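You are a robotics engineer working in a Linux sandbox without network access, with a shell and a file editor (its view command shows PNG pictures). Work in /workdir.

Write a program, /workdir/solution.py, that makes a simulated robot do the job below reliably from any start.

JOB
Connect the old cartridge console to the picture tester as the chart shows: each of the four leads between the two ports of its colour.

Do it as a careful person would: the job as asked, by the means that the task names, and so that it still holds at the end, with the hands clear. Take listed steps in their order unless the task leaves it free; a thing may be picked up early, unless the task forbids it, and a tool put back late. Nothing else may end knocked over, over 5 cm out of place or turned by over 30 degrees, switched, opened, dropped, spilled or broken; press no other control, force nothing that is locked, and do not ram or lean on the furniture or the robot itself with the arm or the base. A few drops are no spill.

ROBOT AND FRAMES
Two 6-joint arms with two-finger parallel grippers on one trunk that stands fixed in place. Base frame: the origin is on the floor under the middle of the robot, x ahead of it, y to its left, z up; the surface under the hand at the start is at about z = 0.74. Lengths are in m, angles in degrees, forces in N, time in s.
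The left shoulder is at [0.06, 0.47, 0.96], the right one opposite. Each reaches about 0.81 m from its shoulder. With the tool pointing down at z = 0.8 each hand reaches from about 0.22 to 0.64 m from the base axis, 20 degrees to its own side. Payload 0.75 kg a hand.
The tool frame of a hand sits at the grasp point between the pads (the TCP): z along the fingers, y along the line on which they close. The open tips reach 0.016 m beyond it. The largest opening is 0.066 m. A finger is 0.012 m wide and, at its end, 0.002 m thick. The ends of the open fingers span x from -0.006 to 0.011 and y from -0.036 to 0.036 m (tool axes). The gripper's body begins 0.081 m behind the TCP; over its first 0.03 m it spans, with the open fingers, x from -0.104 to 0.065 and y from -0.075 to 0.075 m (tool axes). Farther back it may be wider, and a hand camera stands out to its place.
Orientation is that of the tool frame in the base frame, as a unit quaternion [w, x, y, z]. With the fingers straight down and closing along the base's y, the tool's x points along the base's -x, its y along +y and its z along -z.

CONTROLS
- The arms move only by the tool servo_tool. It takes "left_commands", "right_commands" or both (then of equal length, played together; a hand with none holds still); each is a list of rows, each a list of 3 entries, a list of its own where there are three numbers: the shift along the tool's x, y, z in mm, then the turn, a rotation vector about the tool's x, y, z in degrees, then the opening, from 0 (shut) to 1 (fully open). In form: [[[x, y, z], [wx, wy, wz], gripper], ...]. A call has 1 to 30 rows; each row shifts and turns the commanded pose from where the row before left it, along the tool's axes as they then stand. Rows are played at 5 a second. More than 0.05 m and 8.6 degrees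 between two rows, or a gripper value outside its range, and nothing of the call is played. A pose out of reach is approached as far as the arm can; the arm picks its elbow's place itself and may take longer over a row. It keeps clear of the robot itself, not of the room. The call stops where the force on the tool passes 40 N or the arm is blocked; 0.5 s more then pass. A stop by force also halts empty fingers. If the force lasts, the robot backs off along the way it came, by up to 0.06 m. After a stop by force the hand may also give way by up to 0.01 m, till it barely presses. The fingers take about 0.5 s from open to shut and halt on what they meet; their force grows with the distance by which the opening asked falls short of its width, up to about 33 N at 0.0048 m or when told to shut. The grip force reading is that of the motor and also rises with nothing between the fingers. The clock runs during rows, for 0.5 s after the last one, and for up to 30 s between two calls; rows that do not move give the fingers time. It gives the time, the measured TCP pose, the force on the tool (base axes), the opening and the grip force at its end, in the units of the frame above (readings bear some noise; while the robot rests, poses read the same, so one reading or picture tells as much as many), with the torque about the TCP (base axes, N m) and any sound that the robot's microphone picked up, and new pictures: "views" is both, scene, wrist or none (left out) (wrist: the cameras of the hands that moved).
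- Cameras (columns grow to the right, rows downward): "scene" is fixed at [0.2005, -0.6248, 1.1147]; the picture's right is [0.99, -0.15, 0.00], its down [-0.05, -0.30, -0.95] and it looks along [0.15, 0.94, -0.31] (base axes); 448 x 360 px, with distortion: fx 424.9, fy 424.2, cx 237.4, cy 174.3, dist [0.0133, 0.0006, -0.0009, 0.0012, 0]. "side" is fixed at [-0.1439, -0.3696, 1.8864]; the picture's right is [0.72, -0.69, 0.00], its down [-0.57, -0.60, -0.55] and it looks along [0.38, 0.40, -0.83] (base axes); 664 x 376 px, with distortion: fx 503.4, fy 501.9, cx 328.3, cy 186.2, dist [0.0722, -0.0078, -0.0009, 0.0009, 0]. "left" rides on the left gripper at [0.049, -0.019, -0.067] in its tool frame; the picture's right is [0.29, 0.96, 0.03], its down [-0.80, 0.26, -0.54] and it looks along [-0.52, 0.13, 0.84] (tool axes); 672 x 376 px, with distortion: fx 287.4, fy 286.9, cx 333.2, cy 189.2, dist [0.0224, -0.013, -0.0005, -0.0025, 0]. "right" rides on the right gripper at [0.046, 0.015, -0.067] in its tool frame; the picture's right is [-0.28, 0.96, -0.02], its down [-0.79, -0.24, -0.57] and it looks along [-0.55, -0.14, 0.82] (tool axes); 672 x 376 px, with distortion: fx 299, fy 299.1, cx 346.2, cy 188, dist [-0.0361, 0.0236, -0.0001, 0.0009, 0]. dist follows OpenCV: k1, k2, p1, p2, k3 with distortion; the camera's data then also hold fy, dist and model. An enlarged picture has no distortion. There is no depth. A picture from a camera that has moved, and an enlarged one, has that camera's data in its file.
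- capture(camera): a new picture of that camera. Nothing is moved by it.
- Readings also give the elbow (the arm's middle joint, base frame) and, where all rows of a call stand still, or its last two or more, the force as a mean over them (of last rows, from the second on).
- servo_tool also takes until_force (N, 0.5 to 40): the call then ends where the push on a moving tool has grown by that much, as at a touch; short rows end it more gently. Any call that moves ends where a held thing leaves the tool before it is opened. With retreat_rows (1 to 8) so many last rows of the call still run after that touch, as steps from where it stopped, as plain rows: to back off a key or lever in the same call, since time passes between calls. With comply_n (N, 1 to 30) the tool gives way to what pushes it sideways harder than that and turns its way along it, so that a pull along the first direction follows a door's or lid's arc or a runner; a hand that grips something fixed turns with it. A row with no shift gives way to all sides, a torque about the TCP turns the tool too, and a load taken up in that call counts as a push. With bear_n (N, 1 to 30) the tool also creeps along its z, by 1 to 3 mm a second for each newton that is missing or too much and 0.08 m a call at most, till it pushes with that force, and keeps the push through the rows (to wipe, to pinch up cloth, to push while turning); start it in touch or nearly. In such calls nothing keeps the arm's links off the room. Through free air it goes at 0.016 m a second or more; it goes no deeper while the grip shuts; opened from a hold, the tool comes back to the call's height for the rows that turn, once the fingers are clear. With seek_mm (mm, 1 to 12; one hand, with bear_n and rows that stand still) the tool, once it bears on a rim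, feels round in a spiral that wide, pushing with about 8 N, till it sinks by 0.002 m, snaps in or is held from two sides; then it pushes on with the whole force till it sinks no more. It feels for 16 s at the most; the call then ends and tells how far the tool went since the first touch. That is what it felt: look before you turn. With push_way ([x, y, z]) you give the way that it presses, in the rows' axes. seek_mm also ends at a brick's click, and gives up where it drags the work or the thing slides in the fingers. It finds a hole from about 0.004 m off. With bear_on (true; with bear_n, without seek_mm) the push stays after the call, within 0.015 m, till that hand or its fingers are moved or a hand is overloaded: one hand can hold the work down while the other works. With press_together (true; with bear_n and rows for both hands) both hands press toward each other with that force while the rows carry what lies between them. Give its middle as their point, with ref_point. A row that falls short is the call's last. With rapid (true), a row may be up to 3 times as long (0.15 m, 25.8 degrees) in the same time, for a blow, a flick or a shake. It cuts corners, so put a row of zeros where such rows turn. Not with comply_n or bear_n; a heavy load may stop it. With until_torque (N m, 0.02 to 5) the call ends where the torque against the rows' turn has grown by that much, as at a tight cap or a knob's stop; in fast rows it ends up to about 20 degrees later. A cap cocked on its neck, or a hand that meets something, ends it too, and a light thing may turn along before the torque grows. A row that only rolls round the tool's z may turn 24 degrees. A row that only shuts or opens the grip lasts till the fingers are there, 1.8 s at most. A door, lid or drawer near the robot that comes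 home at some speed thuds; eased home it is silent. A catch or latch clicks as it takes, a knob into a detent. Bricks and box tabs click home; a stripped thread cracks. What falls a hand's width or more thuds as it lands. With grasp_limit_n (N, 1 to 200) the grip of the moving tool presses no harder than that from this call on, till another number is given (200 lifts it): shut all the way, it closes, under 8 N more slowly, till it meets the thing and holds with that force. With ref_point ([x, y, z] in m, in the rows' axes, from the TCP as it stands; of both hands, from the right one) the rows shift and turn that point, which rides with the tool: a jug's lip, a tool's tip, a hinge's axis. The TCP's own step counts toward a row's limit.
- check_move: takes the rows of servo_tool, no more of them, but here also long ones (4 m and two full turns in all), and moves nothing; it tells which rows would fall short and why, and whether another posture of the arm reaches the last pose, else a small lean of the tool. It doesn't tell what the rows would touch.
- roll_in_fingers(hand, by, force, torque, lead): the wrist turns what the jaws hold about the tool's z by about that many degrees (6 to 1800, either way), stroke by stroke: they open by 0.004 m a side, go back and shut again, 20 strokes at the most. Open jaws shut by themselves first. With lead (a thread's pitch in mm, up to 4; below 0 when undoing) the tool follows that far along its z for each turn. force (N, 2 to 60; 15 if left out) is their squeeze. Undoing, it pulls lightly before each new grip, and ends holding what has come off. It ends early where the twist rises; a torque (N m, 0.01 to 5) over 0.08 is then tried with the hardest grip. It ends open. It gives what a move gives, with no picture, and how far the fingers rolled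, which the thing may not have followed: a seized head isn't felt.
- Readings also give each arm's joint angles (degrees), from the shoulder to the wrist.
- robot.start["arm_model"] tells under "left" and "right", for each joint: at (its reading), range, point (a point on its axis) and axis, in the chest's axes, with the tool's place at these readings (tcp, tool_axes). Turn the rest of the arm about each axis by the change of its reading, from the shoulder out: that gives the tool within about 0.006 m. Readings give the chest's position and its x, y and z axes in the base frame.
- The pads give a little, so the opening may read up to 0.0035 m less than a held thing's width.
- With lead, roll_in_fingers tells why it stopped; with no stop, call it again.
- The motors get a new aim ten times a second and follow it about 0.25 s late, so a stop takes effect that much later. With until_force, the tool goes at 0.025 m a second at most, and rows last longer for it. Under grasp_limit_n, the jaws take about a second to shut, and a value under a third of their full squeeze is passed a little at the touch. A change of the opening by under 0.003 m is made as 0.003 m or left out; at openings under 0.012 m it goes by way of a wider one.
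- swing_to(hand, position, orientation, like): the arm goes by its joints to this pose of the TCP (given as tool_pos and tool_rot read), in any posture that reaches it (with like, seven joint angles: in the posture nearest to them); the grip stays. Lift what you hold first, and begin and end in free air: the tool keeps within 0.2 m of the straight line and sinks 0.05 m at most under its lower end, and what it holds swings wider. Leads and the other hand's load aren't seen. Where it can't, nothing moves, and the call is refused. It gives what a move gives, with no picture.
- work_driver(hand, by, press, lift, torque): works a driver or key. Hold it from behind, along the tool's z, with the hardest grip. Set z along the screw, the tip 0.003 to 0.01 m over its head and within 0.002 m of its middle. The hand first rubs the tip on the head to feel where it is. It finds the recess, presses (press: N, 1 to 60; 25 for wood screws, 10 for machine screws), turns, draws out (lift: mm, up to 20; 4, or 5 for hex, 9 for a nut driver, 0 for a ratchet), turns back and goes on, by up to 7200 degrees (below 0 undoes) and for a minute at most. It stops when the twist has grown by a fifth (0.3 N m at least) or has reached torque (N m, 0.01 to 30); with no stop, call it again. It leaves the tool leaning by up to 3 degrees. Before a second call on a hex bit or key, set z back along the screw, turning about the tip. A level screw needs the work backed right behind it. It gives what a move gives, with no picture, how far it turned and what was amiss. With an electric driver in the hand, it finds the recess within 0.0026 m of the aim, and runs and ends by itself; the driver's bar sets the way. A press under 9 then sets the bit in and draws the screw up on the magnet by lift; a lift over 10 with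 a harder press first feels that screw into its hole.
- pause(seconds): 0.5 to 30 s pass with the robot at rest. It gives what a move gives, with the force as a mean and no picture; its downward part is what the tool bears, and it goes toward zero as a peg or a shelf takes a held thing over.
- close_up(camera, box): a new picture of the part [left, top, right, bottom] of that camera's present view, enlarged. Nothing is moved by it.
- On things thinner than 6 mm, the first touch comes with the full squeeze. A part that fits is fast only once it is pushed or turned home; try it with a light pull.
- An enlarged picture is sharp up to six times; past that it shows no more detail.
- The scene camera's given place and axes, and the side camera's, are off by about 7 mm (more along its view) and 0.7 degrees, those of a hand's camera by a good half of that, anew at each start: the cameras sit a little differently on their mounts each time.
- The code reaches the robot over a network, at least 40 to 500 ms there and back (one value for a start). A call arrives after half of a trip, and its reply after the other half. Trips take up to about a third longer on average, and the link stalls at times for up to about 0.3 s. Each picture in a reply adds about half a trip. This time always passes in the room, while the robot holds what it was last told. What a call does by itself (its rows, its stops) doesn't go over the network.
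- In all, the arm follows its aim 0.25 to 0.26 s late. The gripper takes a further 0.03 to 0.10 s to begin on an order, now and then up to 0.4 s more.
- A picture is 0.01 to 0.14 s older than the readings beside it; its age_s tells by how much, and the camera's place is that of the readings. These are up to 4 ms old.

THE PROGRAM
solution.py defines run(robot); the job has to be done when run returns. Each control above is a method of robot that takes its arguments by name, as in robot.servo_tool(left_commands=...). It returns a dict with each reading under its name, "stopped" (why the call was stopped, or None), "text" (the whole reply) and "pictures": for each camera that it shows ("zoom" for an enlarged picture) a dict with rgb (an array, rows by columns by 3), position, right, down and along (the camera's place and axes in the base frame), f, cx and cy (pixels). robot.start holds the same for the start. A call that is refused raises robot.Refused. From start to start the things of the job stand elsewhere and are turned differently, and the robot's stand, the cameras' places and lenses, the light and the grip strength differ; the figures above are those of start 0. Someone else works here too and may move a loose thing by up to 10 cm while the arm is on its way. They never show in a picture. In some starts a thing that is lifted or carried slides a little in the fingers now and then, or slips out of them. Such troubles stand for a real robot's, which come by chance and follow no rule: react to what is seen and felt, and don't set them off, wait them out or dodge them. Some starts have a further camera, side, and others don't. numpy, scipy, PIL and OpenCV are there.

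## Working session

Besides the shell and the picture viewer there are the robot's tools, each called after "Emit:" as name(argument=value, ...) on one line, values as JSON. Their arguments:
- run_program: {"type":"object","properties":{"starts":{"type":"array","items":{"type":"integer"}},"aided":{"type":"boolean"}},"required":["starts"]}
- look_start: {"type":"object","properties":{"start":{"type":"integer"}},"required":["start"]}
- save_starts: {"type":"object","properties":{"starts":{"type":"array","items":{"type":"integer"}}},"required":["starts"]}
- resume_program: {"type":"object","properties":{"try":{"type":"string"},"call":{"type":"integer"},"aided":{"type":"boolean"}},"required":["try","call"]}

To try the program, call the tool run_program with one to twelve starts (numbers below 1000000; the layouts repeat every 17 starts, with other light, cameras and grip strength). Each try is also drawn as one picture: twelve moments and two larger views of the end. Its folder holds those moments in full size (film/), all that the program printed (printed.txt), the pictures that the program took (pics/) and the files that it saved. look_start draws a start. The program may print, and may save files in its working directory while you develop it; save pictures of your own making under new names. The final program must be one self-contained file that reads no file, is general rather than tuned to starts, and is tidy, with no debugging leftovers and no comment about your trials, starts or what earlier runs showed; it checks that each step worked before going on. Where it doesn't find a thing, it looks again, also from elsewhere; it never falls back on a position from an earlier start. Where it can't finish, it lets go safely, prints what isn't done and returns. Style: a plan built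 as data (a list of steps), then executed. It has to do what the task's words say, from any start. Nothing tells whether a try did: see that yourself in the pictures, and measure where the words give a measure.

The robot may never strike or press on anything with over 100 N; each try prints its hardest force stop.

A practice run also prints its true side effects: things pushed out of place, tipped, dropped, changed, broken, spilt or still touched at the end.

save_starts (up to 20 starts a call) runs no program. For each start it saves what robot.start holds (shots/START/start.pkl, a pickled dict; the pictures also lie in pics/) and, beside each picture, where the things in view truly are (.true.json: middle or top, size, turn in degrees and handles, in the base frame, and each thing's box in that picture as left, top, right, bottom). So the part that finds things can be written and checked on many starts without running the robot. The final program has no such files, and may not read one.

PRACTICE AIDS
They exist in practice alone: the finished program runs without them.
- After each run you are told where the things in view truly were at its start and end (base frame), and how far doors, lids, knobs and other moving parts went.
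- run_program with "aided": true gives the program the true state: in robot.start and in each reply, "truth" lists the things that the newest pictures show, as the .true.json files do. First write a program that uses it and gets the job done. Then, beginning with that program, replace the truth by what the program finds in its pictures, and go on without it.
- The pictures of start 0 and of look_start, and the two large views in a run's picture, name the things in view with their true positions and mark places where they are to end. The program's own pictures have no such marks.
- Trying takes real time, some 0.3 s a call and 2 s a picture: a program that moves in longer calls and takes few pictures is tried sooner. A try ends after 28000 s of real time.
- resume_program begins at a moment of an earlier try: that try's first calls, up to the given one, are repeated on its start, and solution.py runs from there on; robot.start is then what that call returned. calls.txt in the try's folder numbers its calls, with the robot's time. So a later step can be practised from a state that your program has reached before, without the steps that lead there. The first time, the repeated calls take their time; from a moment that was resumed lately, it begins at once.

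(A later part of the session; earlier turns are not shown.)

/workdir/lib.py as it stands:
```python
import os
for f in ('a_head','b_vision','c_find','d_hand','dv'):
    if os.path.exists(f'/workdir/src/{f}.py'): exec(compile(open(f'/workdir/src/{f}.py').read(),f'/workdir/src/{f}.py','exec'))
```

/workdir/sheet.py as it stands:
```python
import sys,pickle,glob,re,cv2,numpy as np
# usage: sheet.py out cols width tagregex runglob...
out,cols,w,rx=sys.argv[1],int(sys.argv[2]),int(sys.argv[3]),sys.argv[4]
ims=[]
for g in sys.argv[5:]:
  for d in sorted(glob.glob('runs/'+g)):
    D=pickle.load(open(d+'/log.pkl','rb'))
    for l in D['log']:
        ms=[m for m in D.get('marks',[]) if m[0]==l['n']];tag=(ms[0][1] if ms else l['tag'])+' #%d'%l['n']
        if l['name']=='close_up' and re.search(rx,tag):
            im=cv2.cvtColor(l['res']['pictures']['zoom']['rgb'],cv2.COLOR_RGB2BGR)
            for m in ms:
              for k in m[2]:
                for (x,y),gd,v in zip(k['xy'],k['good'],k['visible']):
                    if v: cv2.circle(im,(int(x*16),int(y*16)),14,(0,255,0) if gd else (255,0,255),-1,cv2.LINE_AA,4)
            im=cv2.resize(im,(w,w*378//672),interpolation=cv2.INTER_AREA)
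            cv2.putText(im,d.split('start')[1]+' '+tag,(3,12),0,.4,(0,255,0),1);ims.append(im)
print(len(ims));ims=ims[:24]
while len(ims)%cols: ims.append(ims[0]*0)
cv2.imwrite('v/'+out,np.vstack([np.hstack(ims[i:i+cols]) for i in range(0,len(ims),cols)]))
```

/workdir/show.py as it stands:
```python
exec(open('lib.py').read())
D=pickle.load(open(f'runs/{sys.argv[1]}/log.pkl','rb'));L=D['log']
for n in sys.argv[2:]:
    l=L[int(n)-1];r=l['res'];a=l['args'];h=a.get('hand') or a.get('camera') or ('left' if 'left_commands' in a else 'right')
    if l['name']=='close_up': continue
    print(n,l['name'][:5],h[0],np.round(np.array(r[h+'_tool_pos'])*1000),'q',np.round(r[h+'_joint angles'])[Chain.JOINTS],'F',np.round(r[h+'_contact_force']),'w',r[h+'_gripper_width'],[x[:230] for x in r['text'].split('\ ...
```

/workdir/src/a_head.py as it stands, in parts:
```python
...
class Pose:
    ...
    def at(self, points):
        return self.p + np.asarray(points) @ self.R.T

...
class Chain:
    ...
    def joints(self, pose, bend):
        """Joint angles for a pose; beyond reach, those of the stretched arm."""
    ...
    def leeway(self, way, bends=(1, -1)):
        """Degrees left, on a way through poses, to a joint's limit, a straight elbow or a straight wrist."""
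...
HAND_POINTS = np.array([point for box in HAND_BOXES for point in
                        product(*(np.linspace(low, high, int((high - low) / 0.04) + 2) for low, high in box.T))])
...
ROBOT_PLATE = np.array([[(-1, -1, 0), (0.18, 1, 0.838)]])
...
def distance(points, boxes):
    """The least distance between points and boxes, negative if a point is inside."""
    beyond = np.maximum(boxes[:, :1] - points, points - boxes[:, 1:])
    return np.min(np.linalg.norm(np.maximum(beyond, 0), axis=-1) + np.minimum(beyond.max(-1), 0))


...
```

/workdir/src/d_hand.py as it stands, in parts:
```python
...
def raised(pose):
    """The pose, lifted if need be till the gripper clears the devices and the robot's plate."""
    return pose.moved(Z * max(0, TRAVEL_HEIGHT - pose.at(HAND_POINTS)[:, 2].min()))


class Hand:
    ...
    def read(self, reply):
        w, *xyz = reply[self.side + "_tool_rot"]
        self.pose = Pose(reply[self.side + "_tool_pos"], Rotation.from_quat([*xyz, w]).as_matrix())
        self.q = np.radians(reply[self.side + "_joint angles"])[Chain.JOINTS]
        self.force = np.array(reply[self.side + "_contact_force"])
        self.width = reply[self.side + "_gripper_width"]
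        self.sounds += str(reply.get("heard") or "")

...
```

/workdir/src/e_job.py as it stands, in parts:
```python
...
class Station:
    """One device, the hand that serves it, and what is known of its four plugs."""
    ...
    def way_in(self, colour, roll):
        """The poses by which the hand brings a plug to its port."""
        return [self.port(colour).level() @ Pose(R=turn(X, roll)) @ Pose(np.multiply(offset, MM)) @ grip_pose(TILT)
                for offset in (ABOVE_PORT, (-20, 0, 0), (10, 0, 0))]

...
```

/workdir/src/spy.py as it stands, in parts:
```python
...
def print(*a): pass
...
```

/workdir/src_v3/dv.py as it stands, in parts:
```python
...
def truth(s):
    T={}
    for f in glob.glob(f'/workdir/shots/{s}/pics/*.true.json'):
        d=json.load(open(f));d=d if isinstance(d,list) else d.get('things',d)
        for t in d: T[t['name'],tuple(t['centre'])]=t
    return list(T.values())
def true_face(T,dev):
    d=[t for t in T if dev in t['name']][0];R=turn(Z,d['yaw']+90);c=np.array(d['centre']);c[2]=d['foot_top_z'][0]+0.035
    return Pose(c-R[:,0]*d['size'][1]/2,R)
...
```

Emit:
run_program(starts=[0,4,3,10], aided=true)

```text
start 0: the program ran to its end; ended at 109 s after 82 calls; force stops 0; side effects: av video console plug is still touched; picture: runs/040_start0/film.png
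truly, at the start (base frame, m): red lead middle [0.257, 0.157, 0.742]; red plug middle [0.259, 0.441, 0.745], turned 0.0 degrees; red plug middle [0.255, -0.126, 0.745], turned 0.0 degrees; black lead middle [0.322, 0.216, 0.742]; black plug middle [0.345, 0.488, 0.745], turned 18.0 degrees; black plug middle [0.297, -0.063, 0.745], turned -6.0 degrees; yellow lead middle [0.331, 0.152, 0.743]; yellow plug middle [0.328, 0.435, 0.745], turned 0.0 degrees; yellow plug middle [0.334, -0.131, 0.745], turned 1.0 degrees; white lead middle [0.381, 0.189, 0.742]; white plug middle [0.391, 0.472, 0.745], turned -2.0 degrees; white plug middle [0.371, -0.095, 0.745], turned -2.0 degrees; picture tester middle [0.465, -0.009, 0.782], turned -83.0 degrees; old cartridge console middle [0.465, 0.316, 0.786], turned -82.0 degrees; wiring chart middle [0.663, 0.103, 0.881], turned -91.0 degrees
truly, at the end (base frame, m): red lead middle [0.257, 0.157, 0.742]; red plug middle [0.259, 0.441, 0.745], turned 0.0 degrees; red plug middle [0.255, -0.126, 0.745], turned 0.0 degrees; black lead middle [0.322, 0.216, 0.742]; black plug middle [0.345, 0.488, 0.745], turned 18.0 degrees; black plug middle [0.297, -0.063, 0.745], turned -6.0 degrees; yellow lead middle [0.319, 0.151, 0.747]; yellow plug middle [0.393, 0.32, 0.774], turned -69.0 degrees; yellow plug middle [0.334, -0.118, 0.745], turned 1.0 degrees; white lead middle [0.381, 0.189, 0.742]; white plug middle [0.391, 0.472, 0.745], turned -2.0 degrees; white plug middle [0.371, -0.095, 0.745], turned -2.0 degrees; old cartridge console middle [0.465, 0.317, 0.786], turned -83.0 degrees; picture tester middle [0.465, -0.009, 0.782], turned -83.0 degrees; wiring chart middle [0.663, 0.103, 0.881], turned -91.0 degrees
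truly, parts that move: light switch rocker turns from -7 (shut) to 7 (open) degrees: 7 at the start, 7 to 7 on the way, 7 at the end

start 4: the program ran to its end; ended at 919 s after 776 calls; force stops 0; side effects: none; picture: runs/040_start4/film.png
truly, at the start (base frame, m): red lead middle [0.297, 0.018, 0.739]; red plug middle [0.279, 0.301, 0.743], turned 3.0 degrees; red plug middle [0.313, -0.266, 0.743], turned 3.0 degrees; black lead middle [0.357, 0.082, 0.741]; black plug middle [0.349, 0.361, 0.743], turned 1.0 degrees; black plug middle [0.351, -0.195, 0.743], turned -1.0 degrees; yellow lead middle [0.352, -0.044, 0.74]; yellow plug middle [0.358, 0.237, 0.743], turned 2.0 degrees; yellow plug middle [0.339, -0.325, 0.743], turned 0.0 degrees; white lead middle [0.444, -0.012, 0.739]; white plug middle [0.411, 0.27, 0.743], turned 7.0 degrees; white plug middle [0.476, -0.294, 0.743], turned 7.0 degrees; picture tester middle [0.523, -0.087, 0.779], turned -77.0 degrees; old cartridge console middle [0.523, 0.175, 0.784], turned -89.0 degrees; wiring chart middle [0.711, 0.049, 0.88], turned -86.0 degrees
truly, at the end (base frame, m): red lead middle [0.33, 0.012, 0.751]; red plug middle [0.456, 0.106, 0.772], turned -81.0 degrees; red plug middle [0.448, -0.071, 0.774], turned 96.0 degrees; black lead middle [0.399, 0.048, 0.751]; black plug middle [0.453, 0.245, 0.773], turned 92.0 degrees; black plug middle [0.472, -0.171, 0.772], turned -79.0 degrees; yellow lead middle [0.398, -0.019, 0.749]; yellow plug middle [0.453, 0.186, 0.772], turned -86.0 degrees; yellow plug middle [0.459, -0.115, 0.773], turned -79.0 degrees; white lead middle [0.402, -0.035, 0.751]; white plug middle [0.455, 0.146, 0.772], turned -83.0 degrees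; white plug middle [0.44, -0.033, 0.772], turned 110.0 degrees; picture tester middle [0.523, -0.086, 0.779], turned -77.0 degrees; old cartridge console middle [0.523, 0.175, 0.784], turned -89.0 degrees

start 3: the program ran to its end; ended at 678 s after 494 calls; force stops 0; side effects: av left tester plug is still touched; picture: runs/040_start3/film.png
truly, at the start (base frame, m): red lead middle [0.238, -0.036, 0.745]; red plug middle [0.256, 0.247, 0.748], turned -4.0 degrees; red plug middle [0.221, -0.318, 0.748], turned -4.0 degrees; black lead middle [0.288, -0.028, 0.745]; black plug middle [0.299, 0.255, 0.748], turned -2.0 degrees; black plug middle [0.278, -0.312, 0.748], turned -2.0 degrees; yellow lead middle [0.333, -0.107, 0.745]; yellow plug middle [0.312, 0.175, 0.748], turned 5.0 degrees; yellow plug middle [0.358, -0.389, 0.748], turned 4.0 degrees; white lead middle [0.371, -0.007, 0.745]; white plug middle [0.387, 0.272, 0.748], turned -6.0 degrees; white plug middle [0.33, -0.28, 0.748], turned -25.0 degrees; old cartridge console middle [0.458, 0.051, 0.787], turned -92.0 degrees; picture tester middle [0.445, -0.195, 0.783], turned -83.0 degrees; wiring chart middle [0.642, -0.02, 0.884], turned -93.0 degrees
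truly, at the end (base frame, m): red lead middle [0.265, -0.068, 0.752]; red plug middle [0.408, -0.031, 0.776], turned -83.0 degrees; red plug middle [0.221, -0.302, 0.748], turned -4.0 degrees; black lead middle [0.286, -0.029, 0.752]; black plug middle [0.387, 0.099, 0.776], turned -80.0 degrees; black plug middle [0.271, -0.292, 0.749], turned 158.0 degrees; yellow lead middle [0.319, -0.115, 0.75]; yellow plug middle [0.395, 0.043, 0.776], turned -80.0 degrees; yellow plug middle [0.357, -0.378, 0.748], turned 5.0 degrees; white lead middle [0.294, -0.019, 0.79]; white plug middle [0.402, 0.006, 0.776], turned -81.0 degrees; white plug middle [0.296, -0.177, 0.86], turned -103.0 degrees; picture tester middle [0.445, -0.195, 0.783], turned -83.0 degrees; old cartridge console middle [0.462, 0.042, 0.787], turned -80.0 degrees; wiring chart middle [0.642, -0.02, 0.884], turned -93.0 degrees
truly, parts that move: light switch rocker turns from -7 (shut) to 7 (open) degrees: 7 at the start, 7 to 7 on the way, 7 at the end

start 10: the program ran to its end; ended at 121 s after 91 calls; force stops 1, the hardest at 49 N; side effects: the hand isn't clear of av left console plug; picture: runs/040_start10/film.png
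truly, at the start (base frame, m): red lead middle [0.34, 0.16, 0.736]; red plug middle [0.399, 0.436, 0.739], turned -14.0 degrees; red plug middle [0.28, -0.115, 0.739], turned -6.0 degrees; black lead middle [0.339, 0.089, 0.739]; black plug middle [0.344, 0.37, 0.739], turned -4.0 degrees; black plug middle [0.297, -0.187, 0.739], turned 166.0 degrees; yellow lead middle [0.364, 0.086, 0.736]; yellow plug middle [0.393, 0.368, 0.739], turned -7.0 degrees; yellow plug middle [0.337, -0.197, 0.739], turned -5.0 degrees; white lead middle [0.401, 0.065, 0.736]; white plug middle [0.428, 0.348, 0.739], turned -5.0 degrees; white plug middle [0.374, -0.217, 0.739], turned -5.0 degrees; picture tester middle [0.485, -0.048, 0.776], turned -97.0 degrees; old cartridge console middle [0.519, 0.241, 0.78], turned -89.0 degrees; wiring chart middle [0.694, 0.074, 0.861], turned -92.0 degrees
truly, at the end (base frame, m): red lead middle [0.34, 0.16, 0.736]; red plug middle [0.399, 0.436, 0.739], turned -14.0 degrees; red plug middle [0.28, -0.115, 0.739], turned -6.0 degrees; black lead middle [0.34, 0.089, 0.738]; black plug middle [0.349, 0.369, 0.739], turned -5.0 degrees; black plug middle [0.301, -0.188, 0.739], turned 166.0 degrees; yellow lead middle [0.364, 0.086, 0.736]; yellow plug middle [0.393, 0.368, 0.739], turned -7.0 degrees; yellow plug middle [0.337, -0.197, 0.739], turned -5.0 degrees; white lead middle [0.346, 0.196, 0.739]; white plug middle [0.314, 0.352, 0.74], turned -143.0 degrees; white plug middle [0.366, -0.081, 0.739], turned -1.0 degrees; old cartridge console middle [0.519, 0.241, 0.78], turned -89.0 degrees; picture tester middle [0.485, -0.048, 0.776], turned -97.0 degrees
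```

```bash
cd /workdir; python3 rep.py 040
```

```text
##### 040_start0
 cyel #82 !! the port is not where it was p2 | snaps 0 t=53 END cpu 30 
##### 040_start3
 cexp nopanel nopanel | cyel p3 | cbla p7 | cwhi aside st16 p10x2 | cred st24 p26x2 | twhi aside #493 !! it found no way there; nothing moved | snaps 4 t=604 END cpu 103 
##### 040_start4
 cwhi aside T41 st16 p8x2 | cyel w0.011 p4 | cbla w0.0106 aside p8 | cred p8 | tbla p6 | twhi aside T44 p6 | tred p6 | tyel w0.0106 aside T42 p2 | tins b46 r63 w12 y56 | cins b44 r37 w49 y64 | twhi #776 !! no white plug is to be seen | snaps 8 t=891 END cpu 157 
##### 040_start10
 cwhi aside #91 None stopped in row 1 (left hand): the force on the tool passed its l #91 !! stopped in row 1 (left hand): the force on the tool passed its limit at 49 N (the readings are fro | snaps 0 t=56 END cpu 30 
```

```bash
cd /workdir && tail -22 runs/040_start0/out.txt | cut -c1-130; tail -32 runs/040_start10/out.txt | cut -c1-130; python3 sheet.py a.png 4 420 '#(7[5-9]|8[0-2])$' '040_start0';python3 sheet.py b.png 4 420 'console white' '040_start10'; python3 -c "
import cv2,numpy as np
cv2.imwrite('v/a.png',np.vstack([cv2.imread('v/a.png'),cv2.imread('v/b.png')]))"
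```

```text
  #60 held [9.9 0.5 23.5] tilt 33.7 yaw -0.0 40 1.0 tip[-13.0 0.1 2.8] ang[0.6 -2.2] F[1 -3 -2] f1015
  #61 port d[-1.4 -3.8 0.5] 183 0.87 tip[-11.6 3.7 2.4] ang[1.0 -2.8] F[1 -3 -2]
  #66 port d[0.2 -0.1 0.4] 196 0.89 tip[-4.1 0.9 -0.6] ang[0.2 -1.5] F[1 -2 -1]
  #67 steer tip[-0.9 3.4 -0.5] ang[0.9 -0.8] F[-1 2 2]
  #68 steer tip[-0.2 -0.9 -0.3] ang[0.3 -0.6] F[-2 3 1]
  #69 steer tip[-0.3 -1.1 -1.4] ang[-0.8 -1.0] F[-1 1 1]
  #70 steer tip[0.4 -1.2 -0.7] ang[0.2 -0.5] F[-1 -1 -4]
  #71 steer tip[0.6 -1.1 -0.2] ang[0.3 -0.4] F[-2 -2 -4]
  #72 steer tip[0.7 -1.1 -0.2] ang[-0.0 -0.3] F[-3 -1 -1]
  #73 steer tip[0.8 -1.1 -0.2] ang[-0.5 -0.1] F[-2 -0 2]
  #74 steer tip[0.6 -0.3 -0.8] ang[0.1 -0.5] F[-5 -0 2]
  #75 held [9.8 0.5 23.8] tilt 33.8 yaw -0.1 40 1.0 tip[0.8 -0.2 -1.1] ang[0.2 -0.5] F[-5 -0 2] f1015
  #76 port d[-0.1 -0.2 -0.4] 185 0.92 tip[0.9 0.0 -0.6] ang[0.2 -0.6] F[-5 -0 2]
  #77 push 0 tip[2.2 0.0 -2.2] ang[0.3 -0.5] F[-4 -2 3] ([0.465, 0.316, 0.786], -82.0, 0)
  #78 held [10.2 0.1 22.9] tilt 31.2 yaw -0.4 40 1.0 tip[2.0 0.2 -0.9] ang[0.2 2.1] F[-4 -2 3] f1015
  #79 port d[-0.0 0.1 0.2] 178 0.9 tip[2.0 0.1 -1.0] ang[0.2 2.1] F[-4 -2 3]
  #80 push 1 tip[3.3 2.9 -1.5] ang[-0.6 1.8] F[-2 -3 -3] ([0.465, 0.317, 0.786], -83.0, 0)
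  #81 held [10.4 0.5 22.6] tilt 29.4 yaw -0.2 40 1.0 tip[3.3 2.5 -0.9] ang[-1.1 3.6] F[-2 -3 -3] f1006
  #82 port d[-2.8 5.8 5.4] 87 0.5 tip[6.1 -3.4 -6.4] ang[-0.9 4.1] F[-1 -3 -3]
  #82 port d[-1.2 -1.3 9.6] 40 0.24 tip[4.5 3.8 -10.5] ang[-1.5 3.2] F[-2 -3 -3]
  #82 SETBACK the port is not where it was
END cpu 30
  #27 survey yellow [336 -195 723] -93 [(65, 0.99), (33, 0.74)]
== console count_plugs t=46
  #33 survey black [362 386 734] 81 [(58, 0.86), (43, 0.63)]
  #33 survey red [430 452 732] 71 [(65, 0.96), (25, 0.75)]
  #33 survey white [449 358 732] 79 [(62, 0.95), (32, 0.79)]
  #33 survey yellow [414 381 732] 78 [(65, 0.99), (33, 0.74)]
== console white t=56
  #35 survey white [441 364 730] 80 [(60, 0.96), (29, 0.87)]
  #39 lying white [421 358 728] 78 [(60, 0.9), (42, 0.8)]
  #43 lying white [422 354 733] 78 [(58, 0.9), (43, 0.78)]
     sink [0.8 0.2 14.2] [0 -0 2]
     sink [-0.4 -0.4 11.7] [1 -1 2]
     sink [0.5 -0.9 9.0] [-2 0 2]
     sink [-0.1 -0.8 5.2] [-2 1 2]
     sink [0.4 -0.6 4.9] [-5 1 8]
  #51 down err[-0.4 -0.3 4.9] F[-4 0 6] toolz[-30 -7]  room27
  #52 shut 0.0099
  #53 lay [326 346 733] -60 0.002
     sink [-0.8 0.1 12.6] [1 -1 1]
     sink [-0.1 0.7 9.2] [-1 0 2]
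     sink [-0.2 0.7 8.4] [-6 2 11]
  #68 survey white [337 335 732] -57 [(59, 0.89), (40, 0.73)]
  #73 lying white [310 339 730] -58 [(59, 0.89), (29, 0.79)]
  #79 lying white [309 333 734] -58 [(59, 0.89), (50, 0.77)]
     sink [-1.4 -1.1 12.9] [-1 -1 1]
     sink [1.1 -0.2 10.2] [-1 0 1]
     sink [2.0 0.5 7.8] [0 0 2]
     sink [-1.7 -0.2 4.8] [1 0 1]
     sink [-1.9 0.3 2.3] [-13 5 22]
   #91 EVENT servo_tool None stopped in row 1 (left hand): the force on the tool passed its limit at 49 N (the readings are from a
  #91 SETBACK stopped in row 1 (left hand): the force on the tool passed its limit at 49 N (the readings are from after the stop);
END cpu 30
6
6
```

View /workdir/v/a.png

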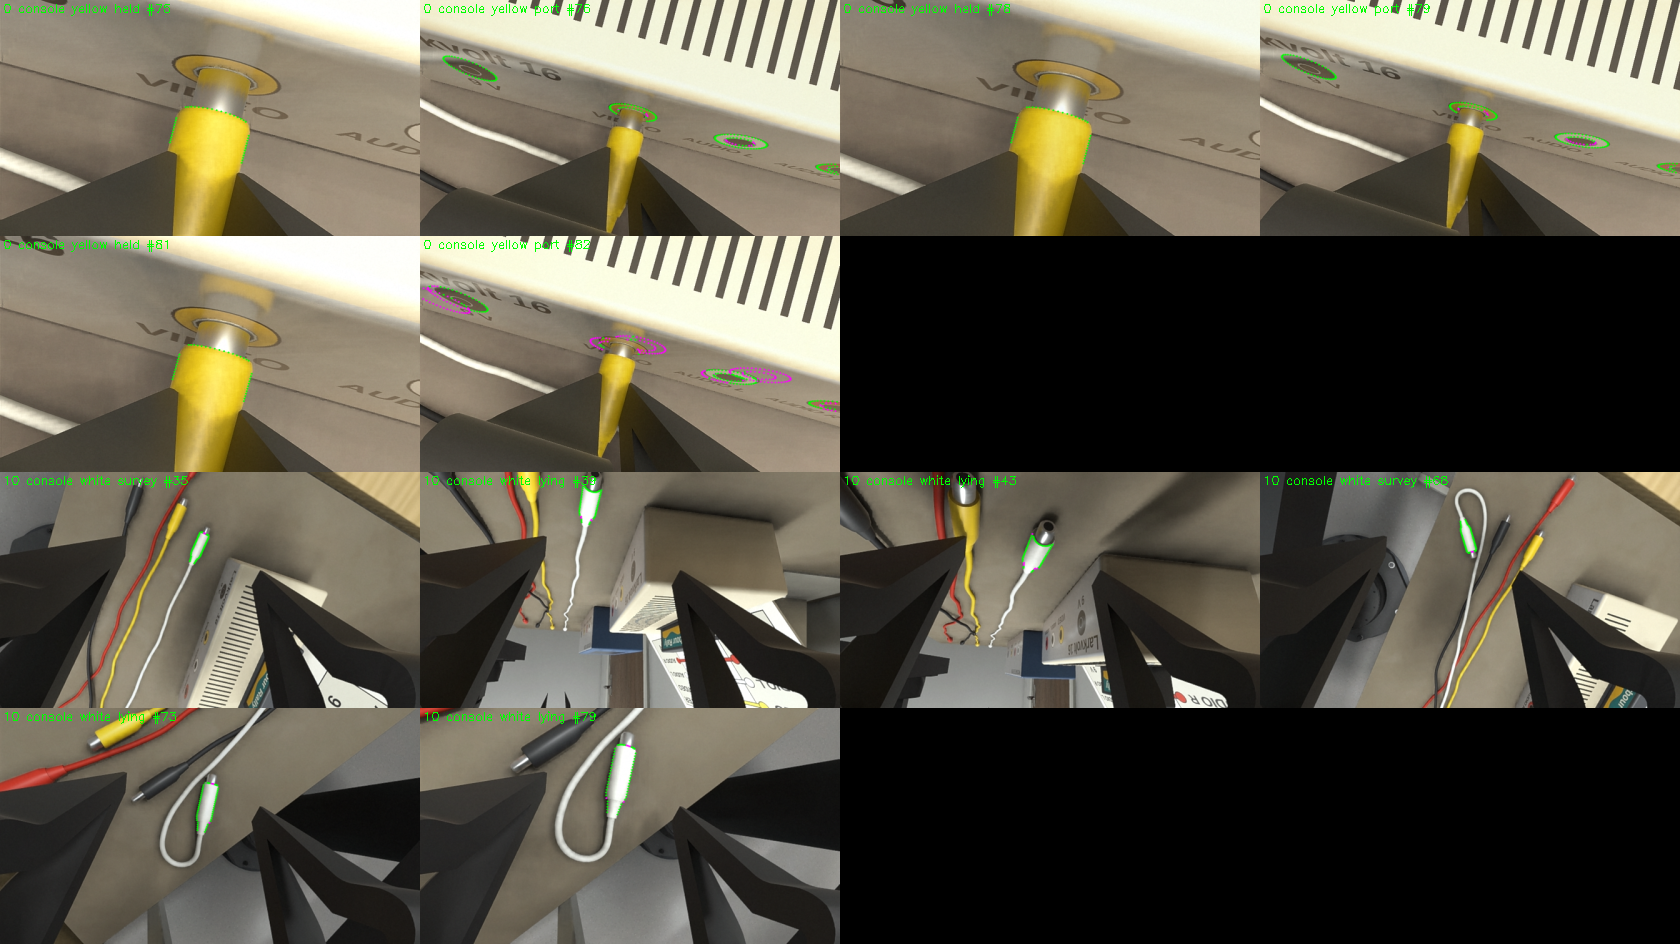

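```bash
cd /workdir && awk '/== console red/,/== tester white/' runs/040_start3/out.txt | grep -E "roll|held|push|port" | awk 'NR<10 || /port/ || /push [0-9]*[05] /' | cut -c1-135 | sed 's/, 0.787//'; tail -12 runs/040_start3/out.txt | cut -c1-130; python3 show.py 040_start3 489 490 491 492 493 | cut -c1-110;  python3 - <<'E'
exec(open('lib.py').read())
D=pickle.load(open(f'runs/040_start3/log.pkl','rb'));L=D['log']
print(np.round(L[-1]['args']['like']))
E
tail -2 runs/040_start3/calls.txt | cut -c1-400
```

```text
  #302 held [8.3 0.5 25.2] tilt 34.5 yaw -0.8 34 1.0 tip[-28.1 18.8 61.5] ang[0.7 0.1] F[-0 -1 1] f1039
  #302 roll -15
  #306 held [8.2 0.7 25.1] tilt 34.6 yaw -0.7 34 1.0 tip[-11.6 -0.5 2.9] ang[-0.3 1.1] F[-1 5 1] f1107
  #307 port d[-1.5 0.6 3.6] 93 0.87 tip[-10.2 -1.0 -0.9] ang[-0.4 0.4] F[-1 5 1]
  #310 port d[-0.3 0.1 -0.2] 96 0.91 tip[-2.8 -0.1 -0.3] ang[0.2 0.1] F[-1 5 1]
  #319 held [8.6 0.8 25.3] tilt 34.4 yaw -0.4 37 1.0 tip[0.5 -0.7 -0.4] ang[-0.4 0.4] F[-1 -2 -2] f1107
  #320 port d[0.1 0.1 0.1] 86 0.96 tip[0.5 -0.8 -0.5] ang[-0.4 0.3] F[-1 -2 -2]
  #321 push 0 tip[1.3 0.1 0.4] ang[0.7 -0.0] F[-2 -0 -3] ([0.459, 0.048], -89.0, 0)
  #322 held [7.9 0.8 25.4] tilt 34.4 yaw -0.3 33 1.0 tip[0.7 -0.0 -0.1] ang[0.5 -0.1] F[-2 -0 -3] f1107
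  #323 port d[-0.4 0.0 -0.3] 84 0.95 tip[1.1 -0.0 0.2] ang[0.5 -0.1] F[-2 -0 -3]
  #326 port d[0.1 -0.8 0.1] 86 0.97 tip[1.1 -0.1 0.2] ang[-1.3 0.2] F[-1 -1 -1]
  #329 port d[0.2 -1.0 -0.3] 80 0.89 tip[0.0 -0.3 1.9] ang[-1.0 -1.4] F[-3 1 -1]
  #332 port d[0.6 -2.1 -0.1] 83 0.93 tip[-0.0 0.6 2.5] ang[-2.8 -2.7] F[-2 -0 -3]
  #335 port d[0.3 -1.3 0.3] 80 0.9 tip[-0.0 1.0 2.1] ang[-1.3 -2.8] F[-4 -0 -1]
  #336 push 5 tip[0.3 -0.4 2.3] ang[-1.6 -2.8] F[-2 -1 -1] ([0.46, 0.046], -86.0, 0)
  #338 port d[0.1 -0.4 0.1] 82 0.91 tip[-0.0 0.1 2.1] ang[-1.8 -2.6] F[-2 -1 -1]
  #341 port d[-0.2 -0.6 -0.1] 82 0.9 tip[-0.1 0.3 2.4] ang[-0.9 -2.9] F[-4 4 -0]
  #345 port d[0.9 0.1 0.4] 96 0.89 tip[-12.9 1.2 1.3] ang[-0.4 -1.3] F[0 -0 -2]
  #351 port d[-0.4 -0.1 0.2] 97 0.89 tip[-3.4 1.0 -2.8] ang[-0.1 -0.3] F[0 -0 -1]
  #361 port d[-0.1 0.1 0.0] 84 0.93 tip[0.9 -1.2 -0.0] ang[-0.1 0.1] F[-1 -1 1]
  #371 port d[-0.1 -0.1 0.0] 88 0.99 tip[1.4 -0.8 -0.5] ang[-0.3 0.4] F[-1 -6 0]
  #372 push 0 tip[1.3 0.6 -0.4] ang[0.4 0.2] F[-4 0 -2] ([0.46, 0.046], -85.0, 0)
  #374 port d[0.1 -0.0 -0.4] 84 0.94 tip[1.2 0.5 -0.6] ang[0.2 0.1] F[-4 0 -2]
  #377 port d[0.1 0.2 -0.1] 86 0.98 tip[1.8 -0.2 -0.8] ang[-0.8 0.0] F[-2 -3 -1]
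  #380 port d[-0.1 -0.8 0.2] 87 0.98 tip[1.7 -0.0 -0.4] ang[-0.3 -3.3] F[-5 3 -1]
  #383 port d[0.3 -1.0 -0.3] 83 0.99 tip[2.1 -0.4 -0.6] ang[-2.5 -4.8] F[-4 0 -1]
  #386 port d[-0.1 -0.8 0.1] 75 0.99 tip[3.0 -0.3 -0.6] ang[-0.6 -5.0] F[-4 2 -1]
  #387 push 5 tip[4.3 -0.5 -2.3] ang[-2.3 -4.6] F[-3 -1 1] ([0.461, 0.044], -84.0, 0)
  #389 port d[0.2 -0.0 -0.1] 70 0.99 tip[3.6 -0.2 -0.4] ang[-1.5 -0.0] F[-3 -1 1]
  #392 port d[-0.2 -0.5 0.3] 73 0.99 tip[3.6 -0.2 -0.5] ang[0.6 1.5] F[-5 -2 1]
  #395 port d[-0.0 -0.3 0.0] 67 0.99 tip[3.9 -0.2 -0.5] ang[-0.9 2.8] F[-3 -3 -1]
  #398 port d[-0.0 -0.4 -0.1] 68 1.0 tip[3.9 -0.3 -0.6] ang[-0.1 0.1] F[-5 2 -2]
  #401 port d[0.2 -1.1 -0.1] 64 0.97 tip[4.0 -0.3 -0.8] ang[-1.8 -2.4] F[-5 -1 2]
  #402 push 10 tip[5.3 -0.9 -0.9] ang[0.4 -2.7] F[-5 -1 2] ([0.461, 0.043], -82.0, 0)
  #404 port d[0.3 -1.0 0.1] 64 1.0 tip[4.1 -0.3 -0.7] ang[-0.5 -1.5] F[-5 -1 2]
  #407 port d[-0.3 -0.4 0.0] 65 0.98 tip[4.0 -0.2 -0.7] ang[-2.8 -0.8] F[-3 -3 -0]
  #410 port d[-0.1 -0.2 0.2] 68 1.0 tip[4.0 -0.2 -0.5] ang[1.1 2.3] F[-5 -0 0]
  #413 port d[-0.0 0.2 -0.1] 63 0.97 tip[4.0 -0.1 0.1] ang[-0.3 5.2] F[-4 -3 -1]
  #416 port d[0.2 -0.7 -0.1] 69 0.99 tip[4.9 -1.1 -3.3] ang[0.2 1.3] F[-5 0 -2]
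  #417 push 15 tip[5.5 -1.1 -3.3] ang[-1.4 1.6] F[-4 -2 -1] ([0.462, 0.042], -81.0, 0)
  #419 port d[-0.1 -0.3 0.2] 65 0.98 tip[5.1 -1.1 -3.5] ang[-1.6 1.4] F[-4 -2 -1]
  #422 port d[0.1 -0.4 -0.1] 70 1.0 tip[6.9 -2.3 -8.3] ang[1.5 -1.7] F[-6 -1 -2]
  #425 port d[0.1 -0.2 -0.1] 51 1.0 tip[9.6 0.5 0.4] ang[3.1 7.3] F[-3 -6 1]
     sink [-0.7 0.6 9.4] [-1 -2 2]
     sink [-0.5 0.5 7.4] [-6 -5 12]
     sink [0.1 0.3 6.4] [-13 -13 27]
  #478 survey white [281 -279 724] -83 [(59, 0.95), (31, 0.81)]
  #481 lying white [282 -286 732] -83 [(59, 0.95), (39, 0.77)]
  #483 lying white [283 -284 736] -83 [(59, 0.96), (45, 0.77)]
     sink [0.2 -0.2 13.4] [-0 1 1]
     sink [0.5 -0.3 12.2] [-0 1 9]
  #488 down err[0.3 0.5 12.2] F[-0 0 8] toolz[35 -0]  room31
  #489 shut 0.0096
  #493 SETBACK it found no way there; nothing moved
END cpu 103
489 servo r [ 277. -261.  758.] q [ 58.  35. 112. -24.  64. -23.] F [-5. -1. 11.] w 0.0096 ["right joints allo
490 servo r [ 273. -258.  799.] q [ 59.  30. 112. -22.  71. -25.] F [ 0. -0. -2.] w 0.0093 ["right joints allo
491 servo r [ 273. -256.  866.] q [ 59.  21. 110. -21.  82. -29.] F [ 0.  0. -3.] w 0.0093 ["right joints allo
492 swing r [ 270. -218.  869.] q [ 55.  10. 117.  -9.  60. -68.] F [ 2.  3. -2.] w 0.0093 []
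493 swing r [ 294. -184.  872.] q [  50.    3.  128.    1.   29. -102.] F [ 2.  3. -2.] w 0.0093 []
[  50.    8.    0.  131.    2.   19. -104.]
492 675.7 s swing_to
493 677.3 s swing_to
```

```bash
cd /workdir && awk '/== console red/,/== tester white/' runs/040_start3/out.txt | grep -E "held" | tail -20 | awk '{printf "%s%s,%s,%s t%s %s/%s | ",$1,$3,$4,$5,$7,$10,$11}'; echo; cat > /tmp/a.py <<'E'
exec(open('lib.py').read());exec(open('src/e_job.py').read())
class R: pass
for s,c in ((3,'white'),(3,'yellow'),(9,'white'),(9,'black'),(8,'white'),(6,'white')):
    r=R();r.start=pickle.load(open(f'shots/{s}/start.pkl','rb'));T=truth(s)
    st=Station(r,'tester');st.panel=true_face(T,'tester');print(s,c)
    for roll in (-35,-15,0,15,35):
        way=st.way_in(c,roll);ch=st.hand.chain
        print('  ',roll,[round(ch.leeway([raised(way[0]),*way],[b])) for b in (1,-1)],round(1000*distance(way[1].at(HAND_POINTS), ROBOT_PLATE)),*[np.round(np.degrees(ch.joints(w,1))) for w in way[::2]])
E
python3 /tmp/a.py; python3 sheet.py a.png 4 420 'red held #(3[789]|4)' '040_start3'
```

```text
#360[7.8,1.0,25.8] t37.2 34/1.0 | #370[7.9,0.9,25.7] t37.1 35/1.0 | #373[7.6,0.9,26.1] t37.2 33/1.0 | #376[7.7,0.6,26.4] t37.4 35/1.0 | #379[7.0,0.8,26.7] t40.6 33/1.0 | #382[6.5,0.8,27.5] t42.2 33/1.0 | #385[6.3,0.9,26.7] t42.2 29/1.0 | #388[6.7,0.8,25.7] t37.5 29/1.0 | #391[6.8,1.0,25.0] t35.3 27/1.0 | #394[6.8,0.7,24.4] t34.3 26/1.0 | #397[6.0,0.9,25.0] t36.7 24/1.0 | #400[5.3,0.9,25.6] t39.5 21/1.0 | #403[5.2,1.2,25.4] t38.4 21/1.0 | #406[4.6,1.1,24.8] t37.9 18/1.0 | #409[5.0,0.8,23.8] t34.3 18/1.0 | #412[5.1,1.0,22.6] t31.6 17/1.0 | #415[2.7,1.4,27.0] t35.2 17/1.0 | #418[2.4,1.7,26.9] t35.4 17/1.0 | #421[-0.7,1.9,32.6] t38.1 18/0.95 | #424[4.8,0.8,25.7] t28.9 18/0.9 | 
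3 white
   -35 [26, 25] -5 [  73.   40.   86.  -48.   76. -104.] [  66.   44.   91.  -53.   66. -100.]
   -15 [35, 34] -4 [ 68.  25. 105. -48.  55. -93.] [ 62.  35. 104. -56.  46. -87.]
   0 [24, 24] -2 [ 63.  17. 118. -53.  37. -83.] [ 58.  30. 113. -65.  30. -72.]
   15 [10, 7] 0 [ 57.  11. 129. -72.  19. -59.] [  54.   27.  121. -100.   16.  -33.]
   35 [-6, 5] 2 [ 46.  11. 142. 179.  21.  51.] [  47.   28.  129. -179.   25.   50.]
3 yellow
   -35 [34, 34] 5 [ 68.  29. 108. -53.  67. -98.] [ 60.  36. 110. -62.  57. -92.]
   -15 [31, 31] 7 [ 61.  15. 122. -55.  46. -90.] [ 54.  27. 121. -69.  37. -79.]
   0 [17, 17] 8 [ 54.   7. 133. -61.  29. -81.] [ 49.  23. 128. -86.  23. -58.]
   15 [4, -2] 10 [ 44.   3. 142. -96.  10. -46.] [  42.   21.  134. -143.   15.    1.]
   35 [5, 12] 13 [ 27.   6. 151. 147.  27.  68.] [ 32.  25. 139. 160.  32.  58.]
9 white
   -35 [13, 7] 3 [  72.   57.   55.  -42.   94. -107.] [  67.   57.   66.  -44.   82. -103.]
   -15 [25, 25] 1 [ 70.  38.  83. -41.  69. -91.] [ 65.  45.  85. -45.  59. -87.]
   0 [31, 31] 0 [ 68.  28. 101. -46.  50. -77.] [ 63.  39.  98. -53.  42. -72.]
   15 [21, 17] -1 [ 65.  21. 116. -61.  32. -55.] [ 60.  34. 109. -73.  27. -45.]
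   35 [13, -15] -2 [  60.   18.  133. -128.   24.   19.] [  57.   34.  120. -138.   25.   27.]
9 black
   -35 [32, 26] -9 [ 68.  33. 103. -46.  74. -93.] [ 61.  38. 108. -54.  63. -88.]
   -15 [38, 35] -11 [ 64.  18. 120. -50.  53. -81.] [ 57.  29. 120. -62.  44. -72.]
   0 [24, 21] -13 [ 60.   9. 133. -59.  37. -67.] [ 53.  24. 129. -79.  30. -50.]
   15 [16, -1] -14 [ 53.   3. 144. -88.  22. -35.] [  48.   22.  137. -122.   23.   -4.]
   35 [1, 8] -15 [  40.    6.  157. -172.   31.   47.] [  40.   26.  145. -173.   38.   49.]
8 white
   -35 [-13, -13] 94 [  68.   78.   11.  -45.  110. -123.] [  64.   83.   11.  -45.  104. -122.]
   -15 [-11, -11] 90 [  67.   75.   11.  -38.   97. -113.] [  63.   81.   11.  -38.   90. -112.]
   0 [-10, -10] 88 [  65.   63.   32.  -35.   76. -100.] [  62.   80.   11.  -34.   78. -105.]
   15 [10, 10] 86 [ 63.  46.  67. -40.  49. -81.] [ 60.  60.  54. -40.  46. -83.]
   35 [16, 11] 84 [ 60.  38.  92. -75.  23. -35.] [ 58.  53.  75. -69.  22. -42.]
6 white
   -35 [-12, -12] 87 [  70.   77.   11.  -47.  101. -133.] [  65.   82.   11.  -47.   94. -133.]
   -15 [-10, -10] 88 [  67.   74.   11.  -37.   89. -125.] [  63.   80.   11.  -37.   81. -125.]
   0 [5, 5] 90 [  64.   52.   52.  -34.   60. -109.] [  60.   65.   40.  -33.   58. -112.]
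   15 [14, 14] 91 [ 60.  41.  75. -35.  37. -98.] [  58.   56.   60.  -33.   35. -101.]
   35 [1, 1] 93 [ 54.  35.  94. -65.   7. -58.] [ 54.  51.  76. -49.   8. -74.]
19
```

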